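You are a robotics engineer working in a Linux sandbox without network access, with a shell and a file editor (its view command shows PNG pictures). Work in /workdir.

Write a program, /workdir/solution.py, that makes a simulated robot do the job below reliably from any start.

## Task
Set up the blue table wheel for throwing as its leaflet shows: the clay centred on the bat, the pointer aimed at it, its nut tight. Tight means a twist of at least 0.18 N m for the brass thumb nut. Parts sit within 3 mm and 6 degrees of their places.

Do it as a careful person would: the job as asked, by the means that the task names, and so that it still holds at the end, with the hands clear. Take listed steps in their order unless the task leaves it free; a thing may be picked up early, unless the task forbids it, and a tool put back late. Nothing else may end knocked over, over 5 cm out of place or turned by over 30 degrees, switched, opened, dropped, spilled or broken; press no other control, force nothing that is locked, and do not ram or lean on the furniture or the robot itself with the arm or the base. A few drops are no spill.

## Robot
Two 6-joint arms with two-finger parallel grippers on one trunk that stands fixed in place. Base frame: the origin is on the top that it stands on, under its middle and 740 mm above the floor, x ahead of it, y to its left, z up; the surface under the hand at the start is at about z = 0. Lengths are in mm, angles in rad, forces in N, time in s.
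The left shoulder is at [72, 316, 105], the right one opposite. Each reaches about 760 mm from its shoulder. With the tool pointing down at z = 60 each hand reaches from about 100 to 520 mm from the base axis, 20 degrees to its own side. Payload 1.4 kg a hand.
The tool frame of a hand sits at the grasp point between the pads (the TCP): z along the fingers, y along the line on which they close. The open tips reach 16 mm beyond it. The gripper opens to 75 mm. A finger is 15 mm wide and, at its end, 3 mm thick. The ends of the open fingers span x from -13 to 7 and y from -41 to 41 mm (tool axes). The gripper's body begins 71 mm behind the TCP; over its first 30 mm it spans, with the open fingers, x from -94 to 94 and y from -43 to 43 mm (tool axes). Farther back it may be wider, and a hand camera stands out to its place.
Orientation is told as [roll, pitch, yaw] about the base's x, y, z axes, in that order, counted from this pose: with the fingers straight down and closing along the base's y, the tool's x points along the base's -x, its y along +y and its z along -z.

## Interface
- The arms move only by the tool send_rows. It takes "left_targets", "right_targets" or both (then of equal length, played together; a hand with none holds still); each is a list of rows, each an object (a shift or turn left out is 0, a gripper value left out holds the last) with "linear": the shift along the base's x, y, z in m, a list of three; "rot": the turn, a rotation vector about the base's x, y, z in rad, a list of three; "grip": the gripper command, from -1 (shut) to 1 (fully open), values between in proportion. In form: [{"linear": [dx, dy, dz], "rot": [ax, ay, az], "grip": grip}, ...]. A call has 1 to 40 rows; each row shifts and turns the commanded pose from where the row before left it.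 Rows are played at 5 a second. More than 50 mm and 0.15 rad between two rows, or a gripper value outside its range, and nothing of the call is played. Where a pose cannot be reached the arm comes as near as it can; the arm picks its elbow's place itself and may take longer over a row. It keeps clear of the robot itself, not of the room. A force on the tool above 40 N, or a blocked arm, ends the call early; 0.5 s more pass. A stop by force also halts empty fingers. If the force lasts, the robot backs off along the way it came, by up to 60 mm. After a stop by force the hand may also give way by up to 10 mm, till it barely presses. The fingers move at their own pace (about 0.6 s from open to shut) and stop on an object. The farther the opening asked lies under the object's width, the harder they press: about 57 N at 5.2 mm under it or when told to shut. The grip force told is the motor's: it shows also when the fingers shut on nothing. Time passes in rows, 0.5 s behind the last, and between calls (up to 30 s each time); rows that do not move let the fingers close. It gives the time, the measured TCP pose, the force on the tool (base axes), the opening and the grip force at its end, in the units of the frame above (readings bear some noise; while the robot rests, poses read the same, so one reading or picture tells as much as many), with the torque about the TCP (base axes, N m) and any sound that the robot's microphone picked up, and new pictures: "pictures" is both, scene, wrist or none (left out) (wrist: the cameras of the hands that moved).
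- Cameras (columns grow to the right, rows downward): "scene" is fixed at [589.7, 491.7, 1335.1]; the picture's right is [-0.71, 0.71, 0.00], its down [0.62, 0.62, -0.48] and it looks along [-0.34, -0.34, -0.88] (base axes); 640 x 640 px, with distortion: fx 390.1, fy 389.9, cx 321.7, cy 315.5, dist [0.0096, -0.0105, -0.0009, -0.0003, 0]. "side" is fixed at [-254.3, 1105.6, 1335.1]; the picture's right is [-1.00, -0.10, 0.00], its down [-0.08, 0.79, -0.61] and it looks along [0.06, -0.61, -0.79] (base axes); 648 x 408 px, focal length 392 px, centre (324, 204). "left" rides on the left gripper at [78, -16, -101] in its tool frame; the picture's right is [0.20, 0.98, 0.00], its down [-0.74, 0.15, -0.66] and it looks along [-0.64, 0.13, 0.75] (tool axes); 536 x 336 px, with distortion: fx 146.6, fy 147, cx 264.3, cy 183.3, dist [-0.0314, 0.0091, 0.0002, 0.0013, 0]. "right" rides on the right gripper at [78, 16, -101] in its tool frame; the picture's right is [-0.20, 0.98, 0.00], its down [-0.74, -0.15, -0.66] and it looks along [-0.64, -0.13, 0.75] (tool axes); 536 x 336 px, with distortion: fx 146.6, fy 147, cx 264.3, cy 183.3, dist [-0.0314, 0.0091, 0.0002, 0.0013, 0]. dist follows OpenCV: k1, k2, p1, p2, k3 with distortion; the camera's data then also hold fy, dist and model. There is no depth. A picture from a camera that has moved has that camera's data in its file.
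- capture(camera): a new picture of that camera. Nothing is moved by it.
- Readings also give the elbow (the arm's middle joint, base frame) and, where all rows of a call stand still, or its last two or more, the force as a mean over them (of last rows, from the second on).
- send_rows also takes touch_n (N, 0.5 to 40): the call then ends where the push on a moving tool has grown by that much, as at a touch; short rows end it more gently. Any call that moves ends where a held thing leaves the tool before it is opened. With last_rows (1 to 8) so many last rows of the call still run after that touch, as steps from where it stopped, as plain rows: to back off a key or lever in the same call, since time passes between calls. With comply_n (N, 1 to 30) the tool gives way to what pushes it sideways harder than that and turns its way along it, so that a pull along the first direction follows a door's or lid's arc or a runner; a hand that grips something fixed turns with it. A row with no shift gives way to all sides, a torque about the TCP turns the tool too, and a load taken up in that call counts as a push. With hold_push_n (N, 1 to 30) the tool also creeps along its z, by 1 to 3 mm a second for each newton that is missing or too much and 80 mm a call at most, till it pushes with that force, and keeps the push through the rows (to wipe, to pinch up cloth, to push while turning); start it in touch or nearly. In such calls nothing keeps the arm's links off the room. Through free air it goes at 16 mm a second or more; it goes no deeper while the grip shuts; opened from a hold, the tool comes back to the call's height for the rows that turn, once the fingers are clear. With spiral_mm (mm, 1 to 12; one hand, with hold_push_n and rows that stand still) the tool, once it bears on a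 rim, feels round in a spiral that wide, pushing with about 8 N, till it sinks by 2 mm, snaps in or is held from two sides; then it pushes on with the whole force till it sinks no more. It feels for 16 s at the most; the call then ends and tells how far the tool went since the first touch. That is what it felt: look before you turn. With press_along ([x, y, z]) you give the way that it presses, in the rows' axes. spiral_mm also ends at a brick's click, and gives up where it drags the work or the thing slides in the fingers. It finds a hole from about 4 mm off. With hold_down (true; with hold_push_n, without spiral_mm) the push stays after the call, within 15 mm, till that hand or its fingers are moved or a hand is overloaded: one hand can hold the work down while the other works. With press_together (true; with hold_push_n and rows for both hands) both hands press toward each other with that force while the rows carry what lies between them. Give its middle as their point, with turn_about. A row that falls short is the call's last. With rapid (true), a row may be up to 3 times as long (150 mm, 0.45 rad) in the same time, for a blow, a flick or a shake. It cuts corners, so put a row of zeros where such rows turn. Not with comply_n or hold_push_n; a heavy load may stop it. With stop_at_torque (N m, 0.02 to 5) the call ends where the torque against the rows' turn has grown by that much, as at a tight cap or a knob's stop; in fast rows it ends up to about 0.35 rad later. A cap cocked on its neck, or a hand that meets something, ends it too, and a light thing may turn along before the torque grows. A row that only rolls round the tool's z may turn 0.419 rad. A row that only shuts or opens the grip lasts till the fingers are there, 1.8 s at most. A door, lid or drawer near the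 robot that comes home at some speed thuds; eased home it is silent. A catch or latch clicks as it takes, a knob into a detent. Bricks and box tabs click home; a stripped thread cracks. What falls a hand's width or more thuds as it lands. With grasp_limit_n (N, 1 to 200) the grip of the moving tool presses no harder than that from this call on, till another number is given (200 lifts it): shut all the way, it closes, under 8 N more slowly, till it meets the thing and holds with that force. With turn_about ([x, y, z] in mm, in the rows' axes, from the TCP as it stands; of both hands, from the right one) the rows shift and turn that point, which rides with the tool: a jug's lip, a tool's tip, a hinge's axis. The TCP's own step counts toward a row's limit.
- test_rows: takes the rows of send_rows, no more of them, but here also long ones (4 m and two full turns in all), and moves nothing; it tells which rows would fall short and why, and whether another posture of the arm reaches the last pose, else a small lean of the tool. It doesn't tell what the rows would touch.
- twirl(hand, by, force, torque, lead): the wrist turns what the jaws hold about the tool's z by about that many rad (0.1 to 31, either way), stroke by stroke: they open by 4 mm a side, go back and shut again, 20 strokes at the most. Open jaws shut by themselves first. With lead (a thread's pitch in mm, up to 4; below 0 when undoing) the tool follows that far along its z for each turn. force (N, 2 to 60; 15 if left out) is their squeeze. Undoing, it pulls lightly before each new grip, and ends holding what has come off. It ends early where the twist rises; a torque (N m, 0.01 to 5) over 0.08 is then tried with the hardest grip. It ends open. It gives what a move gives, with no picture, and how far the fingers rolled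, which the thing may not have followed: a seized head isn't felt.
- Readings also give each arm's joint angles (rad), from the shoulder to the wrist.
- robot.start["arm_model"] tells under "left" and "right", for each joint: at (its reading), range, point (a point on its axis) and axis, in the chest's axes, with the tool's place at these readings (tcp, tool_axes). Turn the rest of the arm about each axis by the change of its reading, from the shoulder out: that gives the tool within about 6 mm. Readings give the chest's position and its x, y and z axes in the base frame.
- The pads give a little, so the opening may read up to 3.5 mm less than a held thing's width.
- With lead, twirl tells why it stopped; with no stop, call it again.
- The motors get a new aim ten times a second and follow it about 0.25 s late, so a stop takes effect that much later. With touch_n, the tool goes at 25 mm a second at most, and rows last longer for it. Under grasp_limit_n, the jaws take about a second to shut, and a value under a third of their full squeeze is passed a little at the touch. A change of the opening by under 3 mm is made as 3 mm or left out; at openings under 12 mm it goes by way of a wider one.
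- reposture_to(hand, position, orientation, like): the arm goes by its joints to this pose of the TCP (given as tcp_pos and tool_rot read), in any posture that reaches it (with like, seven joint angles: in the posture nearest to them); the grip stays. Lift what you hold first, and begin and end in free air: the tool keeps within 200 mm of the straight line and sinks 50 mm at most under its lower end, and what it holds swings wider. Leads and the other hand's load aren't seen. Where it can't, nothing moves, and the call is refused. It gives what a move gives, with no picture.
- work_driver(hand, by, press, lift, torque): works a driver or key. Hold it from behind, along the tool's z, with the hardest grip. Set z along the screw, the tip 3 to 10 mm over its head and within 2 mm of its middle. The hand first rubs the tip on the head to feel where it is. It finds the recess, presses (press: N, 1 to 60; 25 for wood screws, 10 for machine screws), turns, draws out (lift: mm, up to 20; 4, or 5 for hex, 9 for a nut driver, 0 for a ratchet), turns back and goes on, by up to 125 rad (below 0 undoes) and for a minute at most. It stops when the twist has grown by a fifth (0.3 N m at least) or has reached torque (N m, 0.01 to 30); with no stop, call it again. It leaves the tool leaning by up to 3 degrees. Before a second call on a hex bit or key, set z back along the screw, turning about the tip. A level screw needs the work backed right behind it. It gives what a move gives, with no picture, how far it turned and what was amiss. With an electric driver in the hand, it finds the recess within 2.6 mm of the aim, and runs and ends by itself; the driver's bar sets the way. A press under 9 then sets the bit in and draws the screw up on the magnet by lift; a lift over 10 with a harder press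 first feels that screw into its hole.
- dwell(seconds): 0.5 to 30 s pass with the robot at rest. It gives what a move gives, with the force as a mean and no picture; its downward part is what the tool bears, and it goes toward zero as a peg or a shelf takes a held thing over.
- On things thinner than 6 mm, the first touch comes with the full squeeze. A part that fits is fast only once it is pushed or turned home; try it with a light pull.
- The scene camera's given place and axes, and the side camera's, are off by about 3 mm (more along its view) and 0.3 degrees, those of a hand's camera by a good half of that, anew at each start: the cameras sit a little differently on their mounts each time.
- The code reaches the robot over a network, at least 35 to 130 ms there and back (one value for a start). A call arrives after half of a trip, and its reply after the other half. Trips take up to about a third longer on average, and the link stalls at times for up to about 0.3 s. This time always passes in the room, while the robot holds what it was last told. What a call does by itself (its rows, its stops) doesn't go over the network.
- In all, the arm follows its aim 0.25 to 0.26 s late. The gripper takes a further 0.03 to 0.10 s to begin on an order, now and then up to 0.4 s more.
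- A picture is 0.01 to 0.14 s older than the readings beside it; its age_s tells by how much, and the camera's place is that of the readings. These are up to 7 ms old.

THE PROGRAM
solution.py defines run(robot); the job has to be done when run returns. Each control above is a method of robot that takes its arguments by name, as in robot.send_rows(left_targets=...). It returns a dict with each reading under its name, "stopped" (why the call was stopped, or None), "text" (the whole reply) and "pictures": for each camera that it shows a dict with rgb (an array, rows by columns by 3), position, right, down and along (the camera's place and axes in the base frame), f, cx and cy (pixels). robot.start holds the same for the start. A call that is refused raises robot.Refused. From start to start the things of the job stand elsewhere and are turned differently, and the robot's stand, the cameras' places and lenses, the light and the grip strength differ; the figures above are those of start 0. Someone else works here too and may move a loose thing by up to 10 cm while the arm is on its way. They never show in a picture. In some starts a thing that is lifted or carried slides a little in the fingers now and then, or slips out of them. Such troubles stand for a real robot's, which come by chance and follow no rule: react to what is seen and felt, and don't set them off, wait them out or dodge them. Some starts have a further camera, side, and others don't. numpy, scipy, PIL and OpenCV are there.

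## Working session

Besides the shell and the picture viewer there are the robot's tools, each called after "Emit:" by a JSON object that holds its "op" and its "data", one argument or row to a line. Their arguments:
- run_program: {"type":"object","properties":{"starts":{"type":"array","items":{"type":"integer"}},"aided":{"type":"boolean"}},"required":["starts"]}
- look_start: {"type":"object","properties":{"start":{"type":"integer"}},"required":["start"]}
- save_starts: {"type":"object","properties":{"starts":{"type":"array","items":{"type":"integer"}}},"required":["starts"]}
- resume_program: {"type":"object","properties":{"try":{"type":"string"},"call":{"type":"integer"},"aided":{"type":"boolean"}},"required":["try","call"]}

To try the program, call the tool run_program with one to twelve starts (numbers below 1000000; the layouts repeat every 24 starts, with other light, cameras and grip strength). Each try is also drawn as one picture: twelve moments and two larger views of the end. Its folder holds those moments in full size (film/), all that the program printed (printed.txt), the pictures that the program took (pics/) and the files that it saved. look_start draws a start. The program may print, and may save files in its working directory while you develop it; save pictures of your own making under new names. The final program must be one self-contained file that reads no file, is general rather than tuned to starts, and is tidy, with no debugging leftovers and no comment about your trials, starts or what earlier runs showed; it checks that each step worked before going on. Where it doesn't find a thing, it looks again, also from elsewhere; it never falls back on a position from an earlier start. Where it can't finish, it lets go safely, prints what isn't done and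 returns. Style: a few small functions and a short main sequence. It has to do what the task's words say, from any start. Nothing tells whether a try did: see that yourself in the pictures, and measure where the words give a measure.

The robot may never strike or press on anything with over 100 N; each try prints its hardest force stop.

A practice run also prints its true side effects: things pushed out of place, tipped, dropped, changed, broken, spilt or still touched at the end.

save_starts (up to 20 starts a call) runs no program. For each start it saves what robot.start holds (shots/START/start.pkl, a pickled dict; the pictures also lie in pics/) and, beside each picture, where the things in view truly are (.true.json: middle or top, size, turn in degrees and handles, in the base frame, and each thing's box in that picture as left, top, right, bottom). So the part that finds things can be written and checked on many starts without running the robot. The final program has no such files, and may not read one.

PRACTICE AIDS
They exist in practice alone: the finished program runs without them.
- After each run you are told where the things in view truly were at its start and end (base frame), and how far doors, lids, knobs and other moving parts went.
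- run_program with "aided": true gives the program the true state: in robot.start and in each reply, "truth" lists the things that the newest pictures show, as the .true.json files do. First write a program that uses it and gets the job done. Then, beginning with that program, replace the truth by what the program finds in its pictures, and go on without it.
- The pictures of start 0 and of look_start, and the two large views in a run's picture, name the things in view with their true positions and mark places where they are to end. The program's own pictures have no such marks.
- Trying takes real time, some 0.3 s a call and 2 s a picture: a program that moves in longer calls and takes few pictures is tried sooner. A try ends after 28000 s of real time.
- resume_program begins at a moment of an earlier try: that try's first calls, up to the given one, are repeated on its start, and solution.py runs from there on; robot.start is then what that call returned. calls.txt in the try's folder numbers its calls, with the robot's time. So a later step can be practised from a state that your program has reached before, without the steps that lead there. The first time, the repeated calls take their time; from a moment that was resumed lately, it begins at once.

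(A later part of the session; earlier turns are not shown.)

```bash
cd /workdir && ls && wc -l src/*.py && cat src/10_*.py src/20_*.py
```

```text
a0.py
ba.py
ba0.pkl
ba1.pkl
ba2.pkl
ba2.py
ba3.py
base0.py
build.py
c0.py
c1.py
c2.py
c3.py
cm.py
cm2.py
d1.py
d2.py
d3.py
d4.py
devhook.py
devlib.py
dv.py
e1.py
e2.py
e3.py
ed.py
fb.py
ff.py
fz.py
g1.py
g2.py
g3.py
g4.py
h0.py
k0.py
kfit.py
kin.py
lf.py
lf2.py
lg.sh
lg2.sh
lg3.sh
models0.py
mont.py
ortho.py
ovm.py
pics
q1.py
r1.py
rp.py
runs
s1.py
shots
solution.py
src
src_v1
src_v2
start0
survey.py
t1.py
t2.py
t3.py
t4.py
t5.py
t6.py
t7.py
tbl.py
v
x1.py
x2.py
x3.py
x4.py
x5.py
x6.py
x7.py
x8.py
zm.py
   99 src/10_poses.py
  161 src/20_shapes.py
   75 src/30_kinematics.py
   95 src/40_belief.py
  207 src/50_vision.py
  224 src/60_arm.py
  181 src/70_cell.py
  160 src/75_grasps.py
  304 src/80_handling.py
   96 src/85_nut.py
   60 src/90_main.py
 1662 total
"""Sets up the blue table wheel in the order of its leaflet.

The edges of the parts' models are matched in the hand cameras' pictures. One
Kalman filter gathers from them where each part is and how far each arm truly
lies from its readings. Lengths are in mm, angles in rad, forces in N.
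"""
import contextlib
import copy
import functools
import itertools
from typing import NamedTuple

import cv2
import numpy as np
from numpy.linalg import inv, norm
from scipy.spatial import ConvexHull
from scipy.spatial.distance import cdist
from scipy.spatial.transform import Rotation

DEG = np.pi / 180
X, Y, Z = np.eye(3)


class Failed(Exception):
    """A step did not work."""


class Lost(Failed):
    """A thing is not where it was taken to be."""

    def __init__(self, thing, how):
        super().__init__(f'the {thing.name} {how}')
        self.thing = thing


# ---------------------------------------------------------------------- poses

def pose(shift=(0, 0, 0), turn=(0, 0, 0)):
    T = np.eye(4)
    T[:3, :3] = cv2.Rodrigues(np.array(turn, float))[0]
    T[:3, 3] = shift
    return T


def step(v):
    return pose(v[:3], v[3:])


def spin(angle, axis=Z):
    return pose(turn=angle * axis)


def lifted(T, height):
    return pose(height * Z) @ T


def offset(A, B):
    """Shift and rotation vector, in the base's axes, that lead from A to B."""
    turn = Rotation.from_matrix(B[:3, :3] @ A[:3, :3].T).as_rotvec()
    return np.r_[B[:3, 3] - A[:3, 3], turn]


def shifted(T, v):
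    """The pose that the offset v leads to."""
    return pose(T[:3, 3] + v[:3], v[3:]) @ pose(-T[:3, 3]) @ T


def between(A, B, share):
    return shifted(A, share * offset(A, B))


def place(T, points):
    return points @ T[:3, :3].T + T[:3, 3]


def adjoint(T):
    """Carries a small motion from T's own axes to those that T is given in."""
    A = np.zeros((6, 6))
    A[:3, :3] = A[3:, 3:] = T[:3, :3]
    A[:3, 3:] = np.cross(T[:3, 3], T[:3, :3].T).T
    return A


def unit(v):
    return v / (norm(v, axis=-1, keepdims=True) + 1e-9)


def turns(n):
    return np.arange(n) * 2 * np.pi / n


DOWN = spin(np.pi, Y)


def tool(point, heading, tilt, lean=0.0):
    """The tool with its fingers tilted from straight down toward a heading."""
    return pose(point, heading * Z) @ spin(lean, X) @ spin(-tilt, Y) @ DOWN


# --------------------------------------------------------------------- shapes

def lathe(profile, x=0, y=0, sides=24):
    a = np.linspace(0, 2 * np.pi, sides, endpoint=False)
    return np.array([(x + r * np.cos(t), y + r * np.sin(t), z) for r, z in profile for t in a])


def rod(r, z0, z1, x=0, y=0, sides=24):
    return lathe([(r, z0), (r, z1)], x, y, sides)


def half_lathe(profile, sides):
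    return np.array([(r * np.cos(t), r * np.sin(t), z) for r, z in profile
                     for t in np.linspace(1 / r, np.pi - 1 / r, sides + 1)])


def block(hx, hy, z0, z1, x=0, y=0):
    return np.array(list(itertools.product((x - hx, x + hx), (y - hy, y + hy), (z0, z1))), float)


def edge_points(a, b, normals):
    """Rows of a point on the edge, the stretch it stands for and both faces' normals."""
    n = int(norm(b - a) / 2.5) + 1
    return [np.r_[a + (b - a) * (k + 0.5) / n, (b - a) / n, normals] for k in range(n)]


class Solid:
    """The convex hull of some points, less convex holes."""

    def __init__(self, points, *holes):
        hull = ConvexHull(points)
        self.planes = hull.equations[np.unique(hull.equations.round(4) + 0.0, axis=0, return_index=True)[1]]
        self.middle = (points.min(0) + points.max(0)) / 2
        self.radius = norm(points - self.middle, axis=1).max()
        self.holes = [Solid(hole) for hole in holes]
        normal, rows = hull.equations[:, :3], []
        for i, (corners, neighbours) in enumerate(zip(hull.simplices, hull.neighbors)):
            for k, j in enumerate(neighbours):
                if j > i and normal[i] @ normal[j] < 0.99999:
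                    rows += edge_points(*points[np.delete(corners, k)], np.r_[normal[i], normal[j]])
        self.edges = np.array(rows)
        rims = []
        for hole in self.holes:
            E = hole.edges
            rims.append(E[((E[:, 6:9] * E[:, 9:]).sum(1) < 0.8) & (self.depth(E[:, :3]) < 0.1)]
                        * np.repeat([1, -1], 6))
            hole.planes = hole.planes[norm(hole.planes[:, None] - self.planes, axis=2).min(1) > 1e-3]
        E = np.vstack([self.edges] + rims)
        self.edges = E[self.gap(E[:, :3]) < 0.1]

    def depth(self, points):
        return (points @ self.planes[:, :3].T + self.planes[:, 3]).max(1)

    def gap(self, points):
        """At most the distance from each point to the solid; negative inside it."""
        return np.max([self.depth(points)] + [-hole.depth(points) for hole in self.holes], 0)

    def span(self, eye, rays, grow):
        slope = rays @ self.planes[:, :3].T
        slope[np.abs(slope) < 1e-9] = 1e-9
        t = (grow - self.planes[:, 3] - self.planes[:, :3] @ eye) / slope
        return np.where(slope < 0, t, 0).max(1), np.where(slope > 0, t, 1).min(1)

    def hides(self, eye, points, grow):
        """Which of the points can't be seen from the eye."""
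        hidden = crosses(eye, points, self.middle, self.radius + 3)
        if hidden.any():
            rays = points[hidden] - eye
            enter, leave = self.span(eye, rays, grow)
            inside = np.minimum(leave, 1) - np.maximum(enter, 0)
            for hole in self.holes:
                a, b = hole.span(eye, rays, 0.1)
                inside -= (np.minimum(b, leave) - np.maximum(a, enter)).clip(0)
            hidden[hidden] = inside * norm(rays, axis=1) > 0.2
        return hidden


def crosses(eye, points, middle, radius):
    """Which lines from the eye to the points pass through a ball."""
    rays = points - eye
    t = (rays @ (middle - eye) / (rays ** 2).sum(1)).clip(0, 1)
    return norm(eye + rays * t[:, None] - middle, axis=1) < radius


class Shape:
    def __init__(self, *solids, edges=None, grow=-0.05):
        self.solids, self.grow = solids, grow
        self.edges = np.vstack([s.edges for s in solids]) if edges is None else edges
        points = np.vstack([s.edges[:, :3] for s in solids])
        self.middle = (points.min(0) + points.max(0)) / 2
        self.radius = norm(points - self.middle, axis=1).max()
        self.points = points[np.unique((points / 8).round(), axis=0, return_index=True)[1]]

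    def hides(self, eye, points):
        hidden = crosses(eye, points, self.middle, self.radius + 3)
        if hidden.any():
            hidden[hidden] = np.any([solid.hides(eye, points[hidden], self.grow) for solid in self.solids], 0)
        return hidden


DECK = 66.3
SOCKET = pose((101.9, -101.9, 0), np.pi / 4 * Z)


def wheel_shape():
    corner = [8 * np.array([np.cos(a) * np.cos(e), np.sin(a) * np.cos(e), np.sin(e)])
              for a, e in itertools.product(np.linspace(0, np.pi / 2, 4), repeat=2)]
    body = np.array([(i * (117 + x), j * (117 + y), h) for i in (1, -1) for j in (1, -1)
                     for x, y, z in corner for h in (DECK - 8 + z, 8 - z)])
    pegs = [Solid(lathe([(4, DECK), (4, 80), (2.5, 82)], i * 55.2, j * 75.6))
            for i in (1, -1) for j in (1, -1)]
    return Shape(Solid(body), *pegs,
                 Solid(lathe([(20, DECK), (20, 81.3), (19, 82.3)], sides=32)), Solid(rod(14, 82.3, 94.3)),
                 Solid(np.vstack([block(6, 10.5, 94.3, 110.5), block(5, 10.5, 94.3, 112)])),
                 Solid(place(SOCKET, block(11.8, 11.8, DECK, 96.3)), place(SOCKET, block(6.5, 6.5, DECK, 96.3))))


def pan_shape():
    return Shape(Solid(half_lathe([(114.6, 0), (122, 40)], 48),
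                       lathe([(111.3, 3.6), (118.1, 40)], sides=96), rod(24.4, 0, 5)),
                 Solid(half_lathe([(28.3, 3.6), (28.3, 19.6)], 16), rod(24.4, 3.6, 19.6, sides=32)),
                 *[Solid(rod(8.7, 3.6, 18, i * 75.7, 55.4), rod(4.75, 3.6, 18, i * 75.7, 55.4)) for i in (1, -1)])


def disc(r, z0, z1, finger_hole, finger_x, pin_hole, *holes):
    return Solid(rod(r, z0, z1, sides=96), *holes,
                 *[rod(finger_hole, z0, z1, x=i * finger_x, sides=32) for i in (1, -1)],
                 *[rod(pin_hole, z0, z1, y=i * 58.1, sides=16) for i in (1, -1)])


def finger_shape(side):
    """One finger, its pad in the plane y = 0, with the two edges that stand out in pictures."""
    flip = np.array([1, side, 1])
    levels = [np.array([(x0, 0, z), (7.1, 0, z), (7.1, thick, z), (x0 + slant, thick, z)]) * flip
              for z, x0, thick, slant in ((16, -3.5, 2.6, 0), (-12, -28, 7.4, 8), (-50, -62, 25, 30), (-75, -88, 30, 0))]
    lines = [[(7.0, 3.0, 13), (7.1, 7.4, -12), (7.3, 18.2, -38)],
             [(-7.1, -0.2, 12), (-29.3, 1.0, -12), (-54.3, 2.8, -40)]]
    edges = [row for line in np.array(lines) * flip for a, b in zip(line, line[1:])
             for row in edge_points(a, b, np.zeros(6))]
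    return Shape(*[Solid(np.vstack(pair)) for pair in zip(levels, levels[1:])], edges=np.array(edges), grow=1.2)


SHAPES = {
    'wheel': wheel_shape(),
    'pan': pan_shape(),
    'head': Shape(disc(75, 11.4, 20, 14, 36, 3.5, block(6.5, 11, 11.4, 20)), Solid(rod(20, 0, 11.4))),
    'bat': Shape(disc(78, 0, 9, 13.2, 50.2, 6.85)),
    'rack': Shape(Solid(block(70, 22, 0, 30)), Solid(block(6, 6, 30, 114, x=45))),
    'bare rack': Shape(Solid(block(70, 22, 0, 30))),
    'pin': Shape(Solid(lathe([(6, 0), (6, 8.5), (4.5, 10)])), Solid(rod(3, -12, 0, sides=16))),
    'ball': Shape(Solid(lathe([(21.5, 0), (24.3, 4.1), (25.5, 8.2), (26, 13)] +
                              [(26 * np.cos(e), 20.4 + 23.8 * np.sin(e)) for e in np.linspace(0, 1.45, 10)], sides=32))),
    'post': Shape(Solid(block(6, 6, 1.7, 110.3)), Solid(block(4, 4, 110.3, 122.5)), Solid(rod(2.8, 122.5, 136, sides=16))),
    'pointer': Shape(Solid(block(11, 11, 0, 14.8), block(4.5, 4.5, 0, 14.8)), Solid(block(32.3, 6, 0.5, 9.4, x=43.3)),
                     Solid(np.vstack([block(0, 6, 2, 8, x=75.6), block(0, 0.5, 5, 6, x=100)]))),
    'nut': Shape(Solid(rod(13.2, 4, 14.2, sides=32), rod(3.1, 4, 14.2, sides=16)), Solid(rod(7, 0, 4))),
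}
FINGERS = {side: finger_shape(side) for side in (1, -1)}
PALM = Shape(Solid(block(50, 75, -200, -62, x=-43)), edges=np.zeros((0, 12)))
```

```bash
cd /workdir && cat src/30_*.py src/40_*.py
```

```text
# ----------------------------------------------------------------- kinematics

LOWER = np.array([-2.583, -1.536, 0.035, -1.536, 0.035, -2.059])
UPPER = np.array([3.019, 2.059, 3.054, 1.536, 3.107, 2.059])
STRAIGHT = np.array([0, 0, np.pi / 2, 0, np.pi / 2, 0])
FLANGE = pose((166.3, 0, -44), np.pi / 2 * Y)
MASSES = [(1, (0, 0, 132), 1.4), (2, (120, 0, 55), 1.0), (3, (50, 0, 40), 0.45),
          (4, (10, 0, 0), 0.4), (6, (-35, 0, -90), 0.7)]


class Chain:
    """The joints of one arm; sign is 1 for the right arm and -1 for the left."""

    def __init__(self, sign):
        self.sign = sign
        self.links = np.array([(60, -300 * sign, 105), (20, 0, 0), (0, 0, 264), (245, 0, 60), (74, 0, 0), (0, 0, 0)])
        self.axes = np.array([sign * Z, Y, Y, Y, -sign * Z, sign * X])

    def frames(self, q):
        """The frames of the six joints and of the tool."""
        F = list(itertools.accumulate(map(pose, self.links, self.axes * (q - STRAIGHT)[:, None]), np.matmul))
        return np.array(F + [F[-1] @ FLANGE])

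    def screws(self, F):
        """The motion that each joint gives, one to a column."""
        axes = (F[:6, :3, :3] @ self.axes[:, :, None])[:, :, 0]
        return np.c_[np.cross(F[:6, :3, 3], axes), axes].T

    def loads(self, F, payload):
        """The torque of gravity on each joint, in N m."""
        screws, torque = self.screws(F), np.zeros(6)
        for link, point, mass in MASSES + [(6, *payload)]:
            x, y, _ = place(F[link], np.array(point))
            torque[:link + 1] -= 9.8e-3 * mass * (np.array([0, 0, 1, y, -x, 0]) @ screws)[:link + 1]
        return torque

    def joints(self, T):
        """The joint angles for a pose of the tool, and how far they are from their limits."""
        x, y, z = T[:3, 3] - 44 * T[:3, 0] - 166.3 * T[:3, 2] - self.links[0]
        heading = np.arctan2(y, x)
        M = spin(-heading) @ T
        yaw, pitch = np.arcsin(np.clip(M[1, 2], -1, 1)), np.arctan2(-M[2, 2], M[0, 2])
        M = spin(-yaw) @ spin(-pitch, Y) @ M
        out, up = np.hypot(x, y) - 20 - 74 * np.cos(pitch), z + 74 * np.sin(pitch)
        forearm, reach = np.hypot(245, 60), np.hypot(out, up)
        bend = np.arccos(np.clip((reach ** 2 - 264 ** 2 - forearm ** 2) / (2 * 264 * forearm), -1, 1))
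        shoulder = np.arctan2(out, up) - np.arctan2(forearm * np.sin(bend), 264 + forearm * np.cos(bend))
        elbow = bend + np.arctan2(60, 245)
        q = np.array([self.sign * heading, shoulder, elbow, pitch + np.pi / 2 - shoulder - elbow,
                      np.pi / 2 - self.sign * yaw, self.sign * np.arctan2(M[2, 1], M[1, 1])])
        return q, min((q - LOWER).min(), (UPPER - q).min(), (264 + forearm - reach) / 100)


@functools.lru_cache
def hand_balls(opening, sign):
    """Balls (x, y, z, r) in the tool frame that fill the fingers, the palm and the camera."""
    balls = []
    for side in (1, -1):
        for z, x0, x1, thick in ((14.5, -2, 5.5, 3), (8, -9, 5, 4), (0, -16, 4.5, 5.3), (-12, -25, 3.5, 7.4),
                                 (-25, -34, 1, 13), (-38, -44, -2, 18), (-52, -68, -7, 28)):
            count = 2 + int((x1 - x0) / max(thick, 6))
            balls += [(x, side * (opening + thick) / 2, z, thick / 2) for x in np.linspace(x0, x1, count)]
        balls += [(x, side * y, -74, 15) for x in (-10, -44, -78) for y in (12, max(36, opening / 2 + 14))]
    balls += [(x, sign * x / 5, -109, 6) for x in (0, 20, 40, 60)] + [(85.5, sign * 17.6, -109, 16)]
    return np.array(balls + [(-44, 0, -105, 33), (-44, 0, -140, 33), (-44, 0, -175, 36)])


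ARM_BALLS = {2: np.array([(x, 0, 60, 36) for x in range(0, 250, 50)]),
             3: np.array([(0, 0, 0, 42), (37, 0, 40, 38), (74, 0, 55, 40)])}


def place_balls(T, balls):
    return np.c_[place(T, balls[:, :3]), balls[:, 3]]


# ----------------------------------------------------------------- the filter

SURPRISE = np.array([2, 2, 2, 0.01, 0.01, 0.01])
SLIDE = np.array([2, 0.1, 2, 0.005, 0.1, 0.005])
TURNED = np.array([0, 0, 0, 0, 0, 0.08])


class Belief:
    """Small corrections to all poses and to both arms' models, with their covariance."""

    def __init__(self):
        self.mean, self.cov = np.zeros(0), np.zeros((0, 0))

    def add(self, sigma):
        n = len(self.mean)
        self.mean, self.cov = np.pad(self.mean, (0, len(sigma))), np.pad(self.cov, (0, len(sigma)))
        index = np.arange(n, n + len(sigma))
        self.fade(index, 0, sigma)
        return index

    def fade(self, index, keep, sigma):
        """Keeps this share of what is known about some corrections."""
        self.mean[index] *= keep
        self.cov[index] *= np.reshape(keep, (-1, 1))
        self.cov[:, index] *= keep
        self.cov[index, index] += (1 - np.square(keep)) * np.square(sigma)

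    def learn(self, H, error, sigma):
        """Takes in that H times the change of the corrections is the error, give or take sigma."""
        gain = self.cov @ H.T @ inv(H @ self.cov @ H.T + np.diag(np.square(sigma)))
        self.mean = self.mean + gain @ error
        self.cov = self.cov - gain @ H @ self.cov


class Body:
    """Something with a pose, on the table or riding on a parent."""

    def __init__(self, belief, T, sigma=(), parent=None, shape=None, name=''):
        self.belief, self.T, self.parent, self.shape, self.name = belief, T, parent, shape, name
        self.index = belief.add(sigma)

    @property
    def local(self):
        return self.T @ step(self.belief.mean[self.index]) if len(self.index) else self.T

    @property
    def pose(self):
        return self.parent.pose @ self.local if self.parent else self.local

    @property
    def held(self):
        return isinstance(self.parent, Arm)

    def jacobian(self):
        J = self.parent.jacobian() if self.parent else np.zeros((6, len(self.belief.mean)))
        if len(self.index):
            J[:, self.index] += adjoint(self.pose)
        return J

    def motion_against(self, other):
        """How the corrections move this body against another, in this body's axes."""
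        return adjoint(inv(self.pose)) @ (self.jacobian() - (other.jacobian() if other else 0))

    def put(self, T, sigma, parent=None):
        """Forgets the old pose for a new one, given against the parent."""
        self.T, self.parent = T, parent
        self.belief.fade(self.index, 0, sigma)

    def attach(self, parent):
        """From now on the body rides on the parent, where it is."""
        belief, F = self.belief, np.eye(len(self.belief.mean))
        F[self.index] = self.motion_against(parent)
        self.T, self.parent = (inv(parent.pose) if parent else np.eye(4)) @ self.pose, parent
        belief.mean[self.index] = 0
        belief.cov = F @ belief.cov @ F.T

    @property
    def slack(self):
        """How far the body may have moved unnoticed, and the frame in whose axes that is told."""
        return (SLIDE, self.parent.pose @ pose(8 * Z)) if self.held else (SURPRISE, self.pose)

    def spread(self, sigma, frame):
        A = adjoint(inv(self.pose) @ frame)
        return A * np.square(sigma) @ A.T

    def loosen(self, sigma, frame):
        """The body may have moved by about sigma in the frame's axes."""
        self.belief.cov[np.ix_(self.index, self.index)] += self.spread(sigma, frame)

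    def settle(self, T, sigma, frame, other=None):
        """The body is known to lie at T against the other, give or take sigma in the frame's axes."""
        H = adjoint(inv(frame) @ self.pose) @ self.motion_against(other)
        self.belief.learn(H, offset(np.eye(4), inv(frame) @ T @ inv(self.pose) @ frame), sigma)
```

```bash
cd /workdir && cat src/50_*.py
```

```text
# --------------------------------------------------------------------- vision

SEEN = 0.35  # the least share of a thing's edges that must be found in a picture
THERE = 0.45  # and the share that shows it to be still in its place
SWELL = 1.0  # pixels
BLURS = (8, 8, 5, 3, 2, 2, 1)


def gradients(image):
    return [cv2.Sobel(np.float32(image), -1, *order, scale=1 / 8) for order in ((1, 0), (0, 1))]


def gain_for(picture):
    """The factor that brings a camera's edges to a standard strength."""
    return float(70 / np.percentile(norm(np.dstack(gradients(picture['rgb'])), axis=2), 98))


def unhidden(eye, points, bodies):
    """Which of the points none of the bodies hides from the eye."""
    seen = np.ones(len(points), bool)
    for body in bodies:
        to_body = inv(body.pose)
        seen[seen] = ~body.shape.hides(place(to_body, eye), place(to_body, points[seen]))
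    return seen


def search(sights, T, moves, doubt, blurs=BLURS):
    """Breeds from some motions of a body at T the one that brings its edges onto those in the pictures."""
    chance, firm = np.random.default_rng(0), inv(doubt)
    sights = [(view, E[::len(E) // 120 + 1]) for view, E in sights if len(E)]
    stiffness = sum(view.stiffness(E, T) for view, E in sights) / len(sights)
    for r in blurs:
        score = sum(view.nearness(E, T, moves, r) for view, E in sights) / len(sights) - 0.003 * (moves @ firm * moves).sum(1)
        best = moves[np.argsort(-score)[:60]]
        spread = np.linalg.cholesky(inv(4 * firm + stiffness / (0.3 * r) ** 2))
        moves = np.vstack([best, np.repeat(best, 14, 0) + chance.normal(size=(840, 6)) @ spread.T])
    return score.max(), best[0]


class Match(NamedTuple):
    fit: float      # the share of the edges in sight that were found
    support: float  # how many these are
    pose: np.ndarray
    move: np.ndarray
    information: np.ndarray
    pull: np.ndarray


class View:
    """A picture, with the camera's body and the things that may block its sight."""

    def __init__(self, picture, gain, camera, hand, things, balls):
        self.gain, self.camera, self.hand, self.things, self.balls = gain, camera, hand, things, balls
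        self.image = picture['rgb'].astype(np.float32)
        self.size = np.array(self.image.shape[1::-1])
        self.focal = np.array([picture['f'], picture.get('fy', picture['f'])])
        self.centre = np.array([picture['cx'], picture['cy']])
        self.dist = [float(k) for k in picture.get('dist', np.zeros(5))]
        self.unexplained = np.ones(self.image.shape[:2], np.float32)

    def pixels(self, points):
        """Where points, given in the camera's frame, lie in the picture."""
        depth = np.maximum(points[..., 2], 1e-3)
        x, y = (points[..., 0] / depth).clip(-3, 3), (points[..., 1] / depth).clip(-3, 3)
        k1, k2, p1, p2, k3 = self.dist
        r = np.minimum(x * x + y * y, 5)
        gain = 1 + r * (k1 + r * (k2 + r * k3))
        return np.stack([x * gain + 2 * p1 * x * y + p2 * (r + 2 * x * x),
                         y * gain + p1 * (r + 2 * y * y) + 2 * p2 * x * y], -1) * self.focal + self.centre

    def covers(self, uv):
        return ((uv > 2) & (uv < self.size - 3)).all(-1)

    def in_sight(self, body, points):
        """Which of the points, given in the base frame, are in the picture and not hidden by another body."""
        camera = self.camera.pose
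        Q = place(inv(camera), points)
        seen = self.covers(self.pixels(Q)) & (Q[:, 2] > 20)
        for ball in self.balls[norm(self.balls[:, :3] - camera[:3, 3], axis=1) < norm(Q, axis=1).max(initial=0) + 40]:
            seen &= ~crosses(camera[:3, 3], points, ball[:3], ball[3])
        seen[seen] = unhidden(camera[:3, 3], points[seen], [other for other in self.hand + self.things if other is not body])
        return seen

    def edges(self, body, T, alone=False):
        """The creases and outlines that are in sight with the body at T."""
        E, eye = body.shape.edges, place(inv(T), self.camera.pose[:3, 3])
        rays = eye - E[:, :3]
        E = E[((E[:, 6:9] * E[:, 9:]).sum(1) < 0.6) | ((rays * E[:, 6:9]).sum(1) * (rays * E[:, 9:]).sum(1) < 0)]
        E = E if alone else E[self.in_sight(body, place(T, E[:, :3]))]
        return E[~body.shape.hides(eye, E[:, :3])] if body.shape.grow < 0 else E

    def project(self, E, T):
        """The edges' pixels, normals and weights, and how a motion of their body shifts the pixels."""
        T = inv(self.camera.pose) @ T
        Q = place(T, E[:, :3])
        uv = self.pixels(Q)
        along = self.pixels(Q + E[:, 3:6] @ T[:3, :3].T) - uv
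        slope = np.stack([(self.pixels(Q + 0.1 * axis) - uv) * 10 for axis in T[:3, :3].T], 2)
        return (uv, unit(along) @ [[0, 1], [-1, 0]], np.minimum(norm(along, axis=1), 2.5) / 2.5,
                np.concatenate([slope, np.cross(E[:, None, :3], slope)], 2))

    def edge_maps(self):
        """For each blur and each of eight directions: how near each pixel is to such an edge."""
        gx, gy = gradients(self.image * self.gain)
        xx, xy, yy = [(a * b).sum(2) for a, b in ((gx, gx), (gx, gy), (gy, gy))]
        power = [c * c * xx + 2 * c * s * xy + s * s * yy for c, s in np.float32([np.cos(turns(16)), np.sin(turns(16))]).T[:8]]
        strength = [self.unexplained * p / (p + 50) * (p / (xx + yy + 1)) ** 3 for p in power]
        return {r: np.array([cv2.GaussianBlur(cv2.dilate(s, np.ones((r | 1, r | 1))), (0, 0), r / 2) -
                             0.6 * cv2.blur(cv2.dilate(s, np.ones((r | 1, r | 1))), (31, 31)) for s in strength])
                for r in set(BLURS)}

    def blank_known(self):
        """Keeps the edges of the known things out of the edge maps."""
        for body in self.things:
            u, v = self.project(self.edges(body, body.pose), body.pose)[0].round().astype(int).T
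            self.unexplained[v, u] = 0
        self.unexplained = cv2.erode(self.unexplained, np.ones((4, 4)))

    def stiffness(self, E, T):
        """The mean square by which a motion of the body shifts its edges across themselves."""
        _, across, weight, J = self.project(E, T)
        J = np.einsum('ni,nij->nj', across, J)
        return J.T * weight @ J / weight.sum()

    def nearness(self, E, T, moves, blur):
        """For each motion of the body: how near its edges come to like ones in the picture."""
        weight, T = self.project(E, T)[2], inv(self.camera.pose) @ T
        turned = np.float32(Rotation.from_rotvec(-moves[:, 3:]).as_matrix() @ T[:3, :3].T)
        Q = np.float32(E[:, :3]) @ turned + np.float32(place(T, moves[:, None, :3]))
        uv = self.pixels(Q)
        along = self.pixels(Q + np.float32(E[:, 3:6]) @ turned) - uv
        way = np.int32(np.arctan2(along[..., 1], along[..., 0]) * 8 / np.pi + 12.5) % 8
        u, v = [np.int32(uv[..., k] + 0.5).clip(0, self.size[k] - 1) for k in (0, 1)]
        return (self.edge_maps[blur][way, v, u] * self.covers(uv)) @ weight / weight.sum()

    def nearest_edge(self, uv, across, reach):
        """The distance across to the likeliest edge at each pixel, and the edge's strength."""
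        s = np.arange(-reach.max() - 1, reach.max() + 1.1, 0.5)
        grid, along = uv[:, None] + across[:, None] * s[:, None], across[:, None, ::-1] * [1, -1]
        profile = sum(cv2.remap(self.image, np.float32(grid + k * along), None, cv2.INTER_CUBIC,
                                borderMode=cv2.BORDER_REPLICATE) for k in (-0.9, 0, 0.9)) / 3
        slope = norm(profile[:, 2:] - profile[:, :-2], axis=2) * self.gain
        a, b, c = slope[:, :-2], slope[:, 1:-1], slope[:, 2:]
        where = s[2:-2] + 0.25 * (c - a) / np.maximum(2 * b - a - c, 1e-6)
        b = b * ((b > a) & (b >= c) & (np.abs(where) < reach[:, None]))
        best = np.arange(len(uv)), (np.minimum(b, 25) * np.exp(-(s[2:-2] / reach[:, None]) ** 2)).argmax(1)
        return where[best] * (b[best] > 0), b[best] ** 2 / (b[best] ** 2 + 100)

    def refine(self, body, move, doubt, reaches):
        """Fits the body to the nearest edges, starting from a motion of it."""
        for k, reach in enumerate(reaches):
            T = body.pose @ step(move)
            if k % 4 == 0:
                E = self.edges(body, T)
            if len(E) < 6:
                return Match(0.0, 0.0, T, move, np.zeros((6, 6)), np.zeros(6))
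            uv, across, length, J = self.project(E, T)
            J = np.einsum('ni,nij->nj', across, J)
            reach = 1.6 + np.minimum(2.5 * np.sqrt((J @ doubt * J).sum(1)), reach)
            miss, strength = self.nearest_edge(uv, across, reach)
            weight = length * strength / ((0.3 * reach) ** 2 + miss ** 2)
            # Blur makes a thing look stouter or slimmer, which must not be taken for its distance.
            swell = (unit(J[:, :3]) * unit(E[:, 6:9] + E[:, 9:])).sum(1)
            J = J - np.outer(swell, swell * weight @ J) / (swell ** 2 @ weight + 1 / SWELL ** 2)
            information, pull = J.T * weight @ J, J.T * weight @ miss
            last, move = move, np.linalg.solve(inv(doubt) + information, pull + information @ move)
        fit = np.average(strength * (np.abs(miss) < 0.9), weights=length)
        # Errors that many edges share set a floor under what one picture can tell.
        ray, size = place(inv(T), self.camera.pose[:3, 3]) - body.shape.middle, norm(uv.std(0)) + 1
        floor = np.diag([0.08 ** 2] * 3 + [(0.15 / size) ** 2] * 3)
        floor[:3, :3] += np.outer(ray, ray) * (0.25 / size) ** 2
        A = adjoint(pose(body.shape.middle)) * max(1, 0.75 / (fit + 0.01)) ** 3
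        soften = inv(np.eye(6) + information @ A @ floor @ A.T)
        return Match(fit, fit * length.sum(), T, last, soften @ information, soften @ pull)

    def match(self, body, thorough):
        """The best fit near the body's pose; a thorough one also tries farther off."""
        A = body.motion_against(self.camera)
        doubt = A @ body.belief.cov @ A.T + 1e-4 * np.diag(SURPRISE ** 2)
        best = self.refine(body, np.zeros(6), doubt, (8, 6, 4, 3, 2, 1, 0.5, 0))
        if thorough and 0 < best.fit < 0.85:
            doubt = 2 * doubt + body.spread(*body.slack)
            moves = np.random.default_rng(0).normal(size=(2000, 6)) @ np.linalg.cholesky(doubt).T
            _, move = search([(self, self.edges(body, body.pose))], body.pose, moves, doubt)
            other = self.refine(body, move, doubt, (2, 2, 1, 1, 0.5, 0))
            if other.support > best.support and other.fit > best.fit + (0.15 if body.held else 0.04):
                if body.parent and other.fit > best.fit + 0.15:
                    body.loosen(*body.slack)
                return other
        return best

    def observe(self, body, thorough=False, match=None):
        """Corrects the belief by the body's edges; gives the share of them that fits."""
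        match, belief = match or self.match(body, thorough), body.belief
        if match.fit > SEEN:
            prior, seen = belief.mean.copy(), inv(self.camera.pose) @ match.pose
            for _ in range(3):
                A = body.motion_against(self.camera)
                gain = belief.cov @ A.T @ inv(np.eye(6) + match.information @ A @ belief.cov @ A.T)
                error = offset(np.eye(4), inv(body.pose) @ self.camera.pose @ seen) + A @ (belief.mean - prior)
                belief.mean = prior + gain @ (match.pull + match.information @ error)
            cov = belief.cov - gain @ match.information @ A @ belief.cov
            belief.cov = (cov + cov.T) / 2
        return match.fit
```

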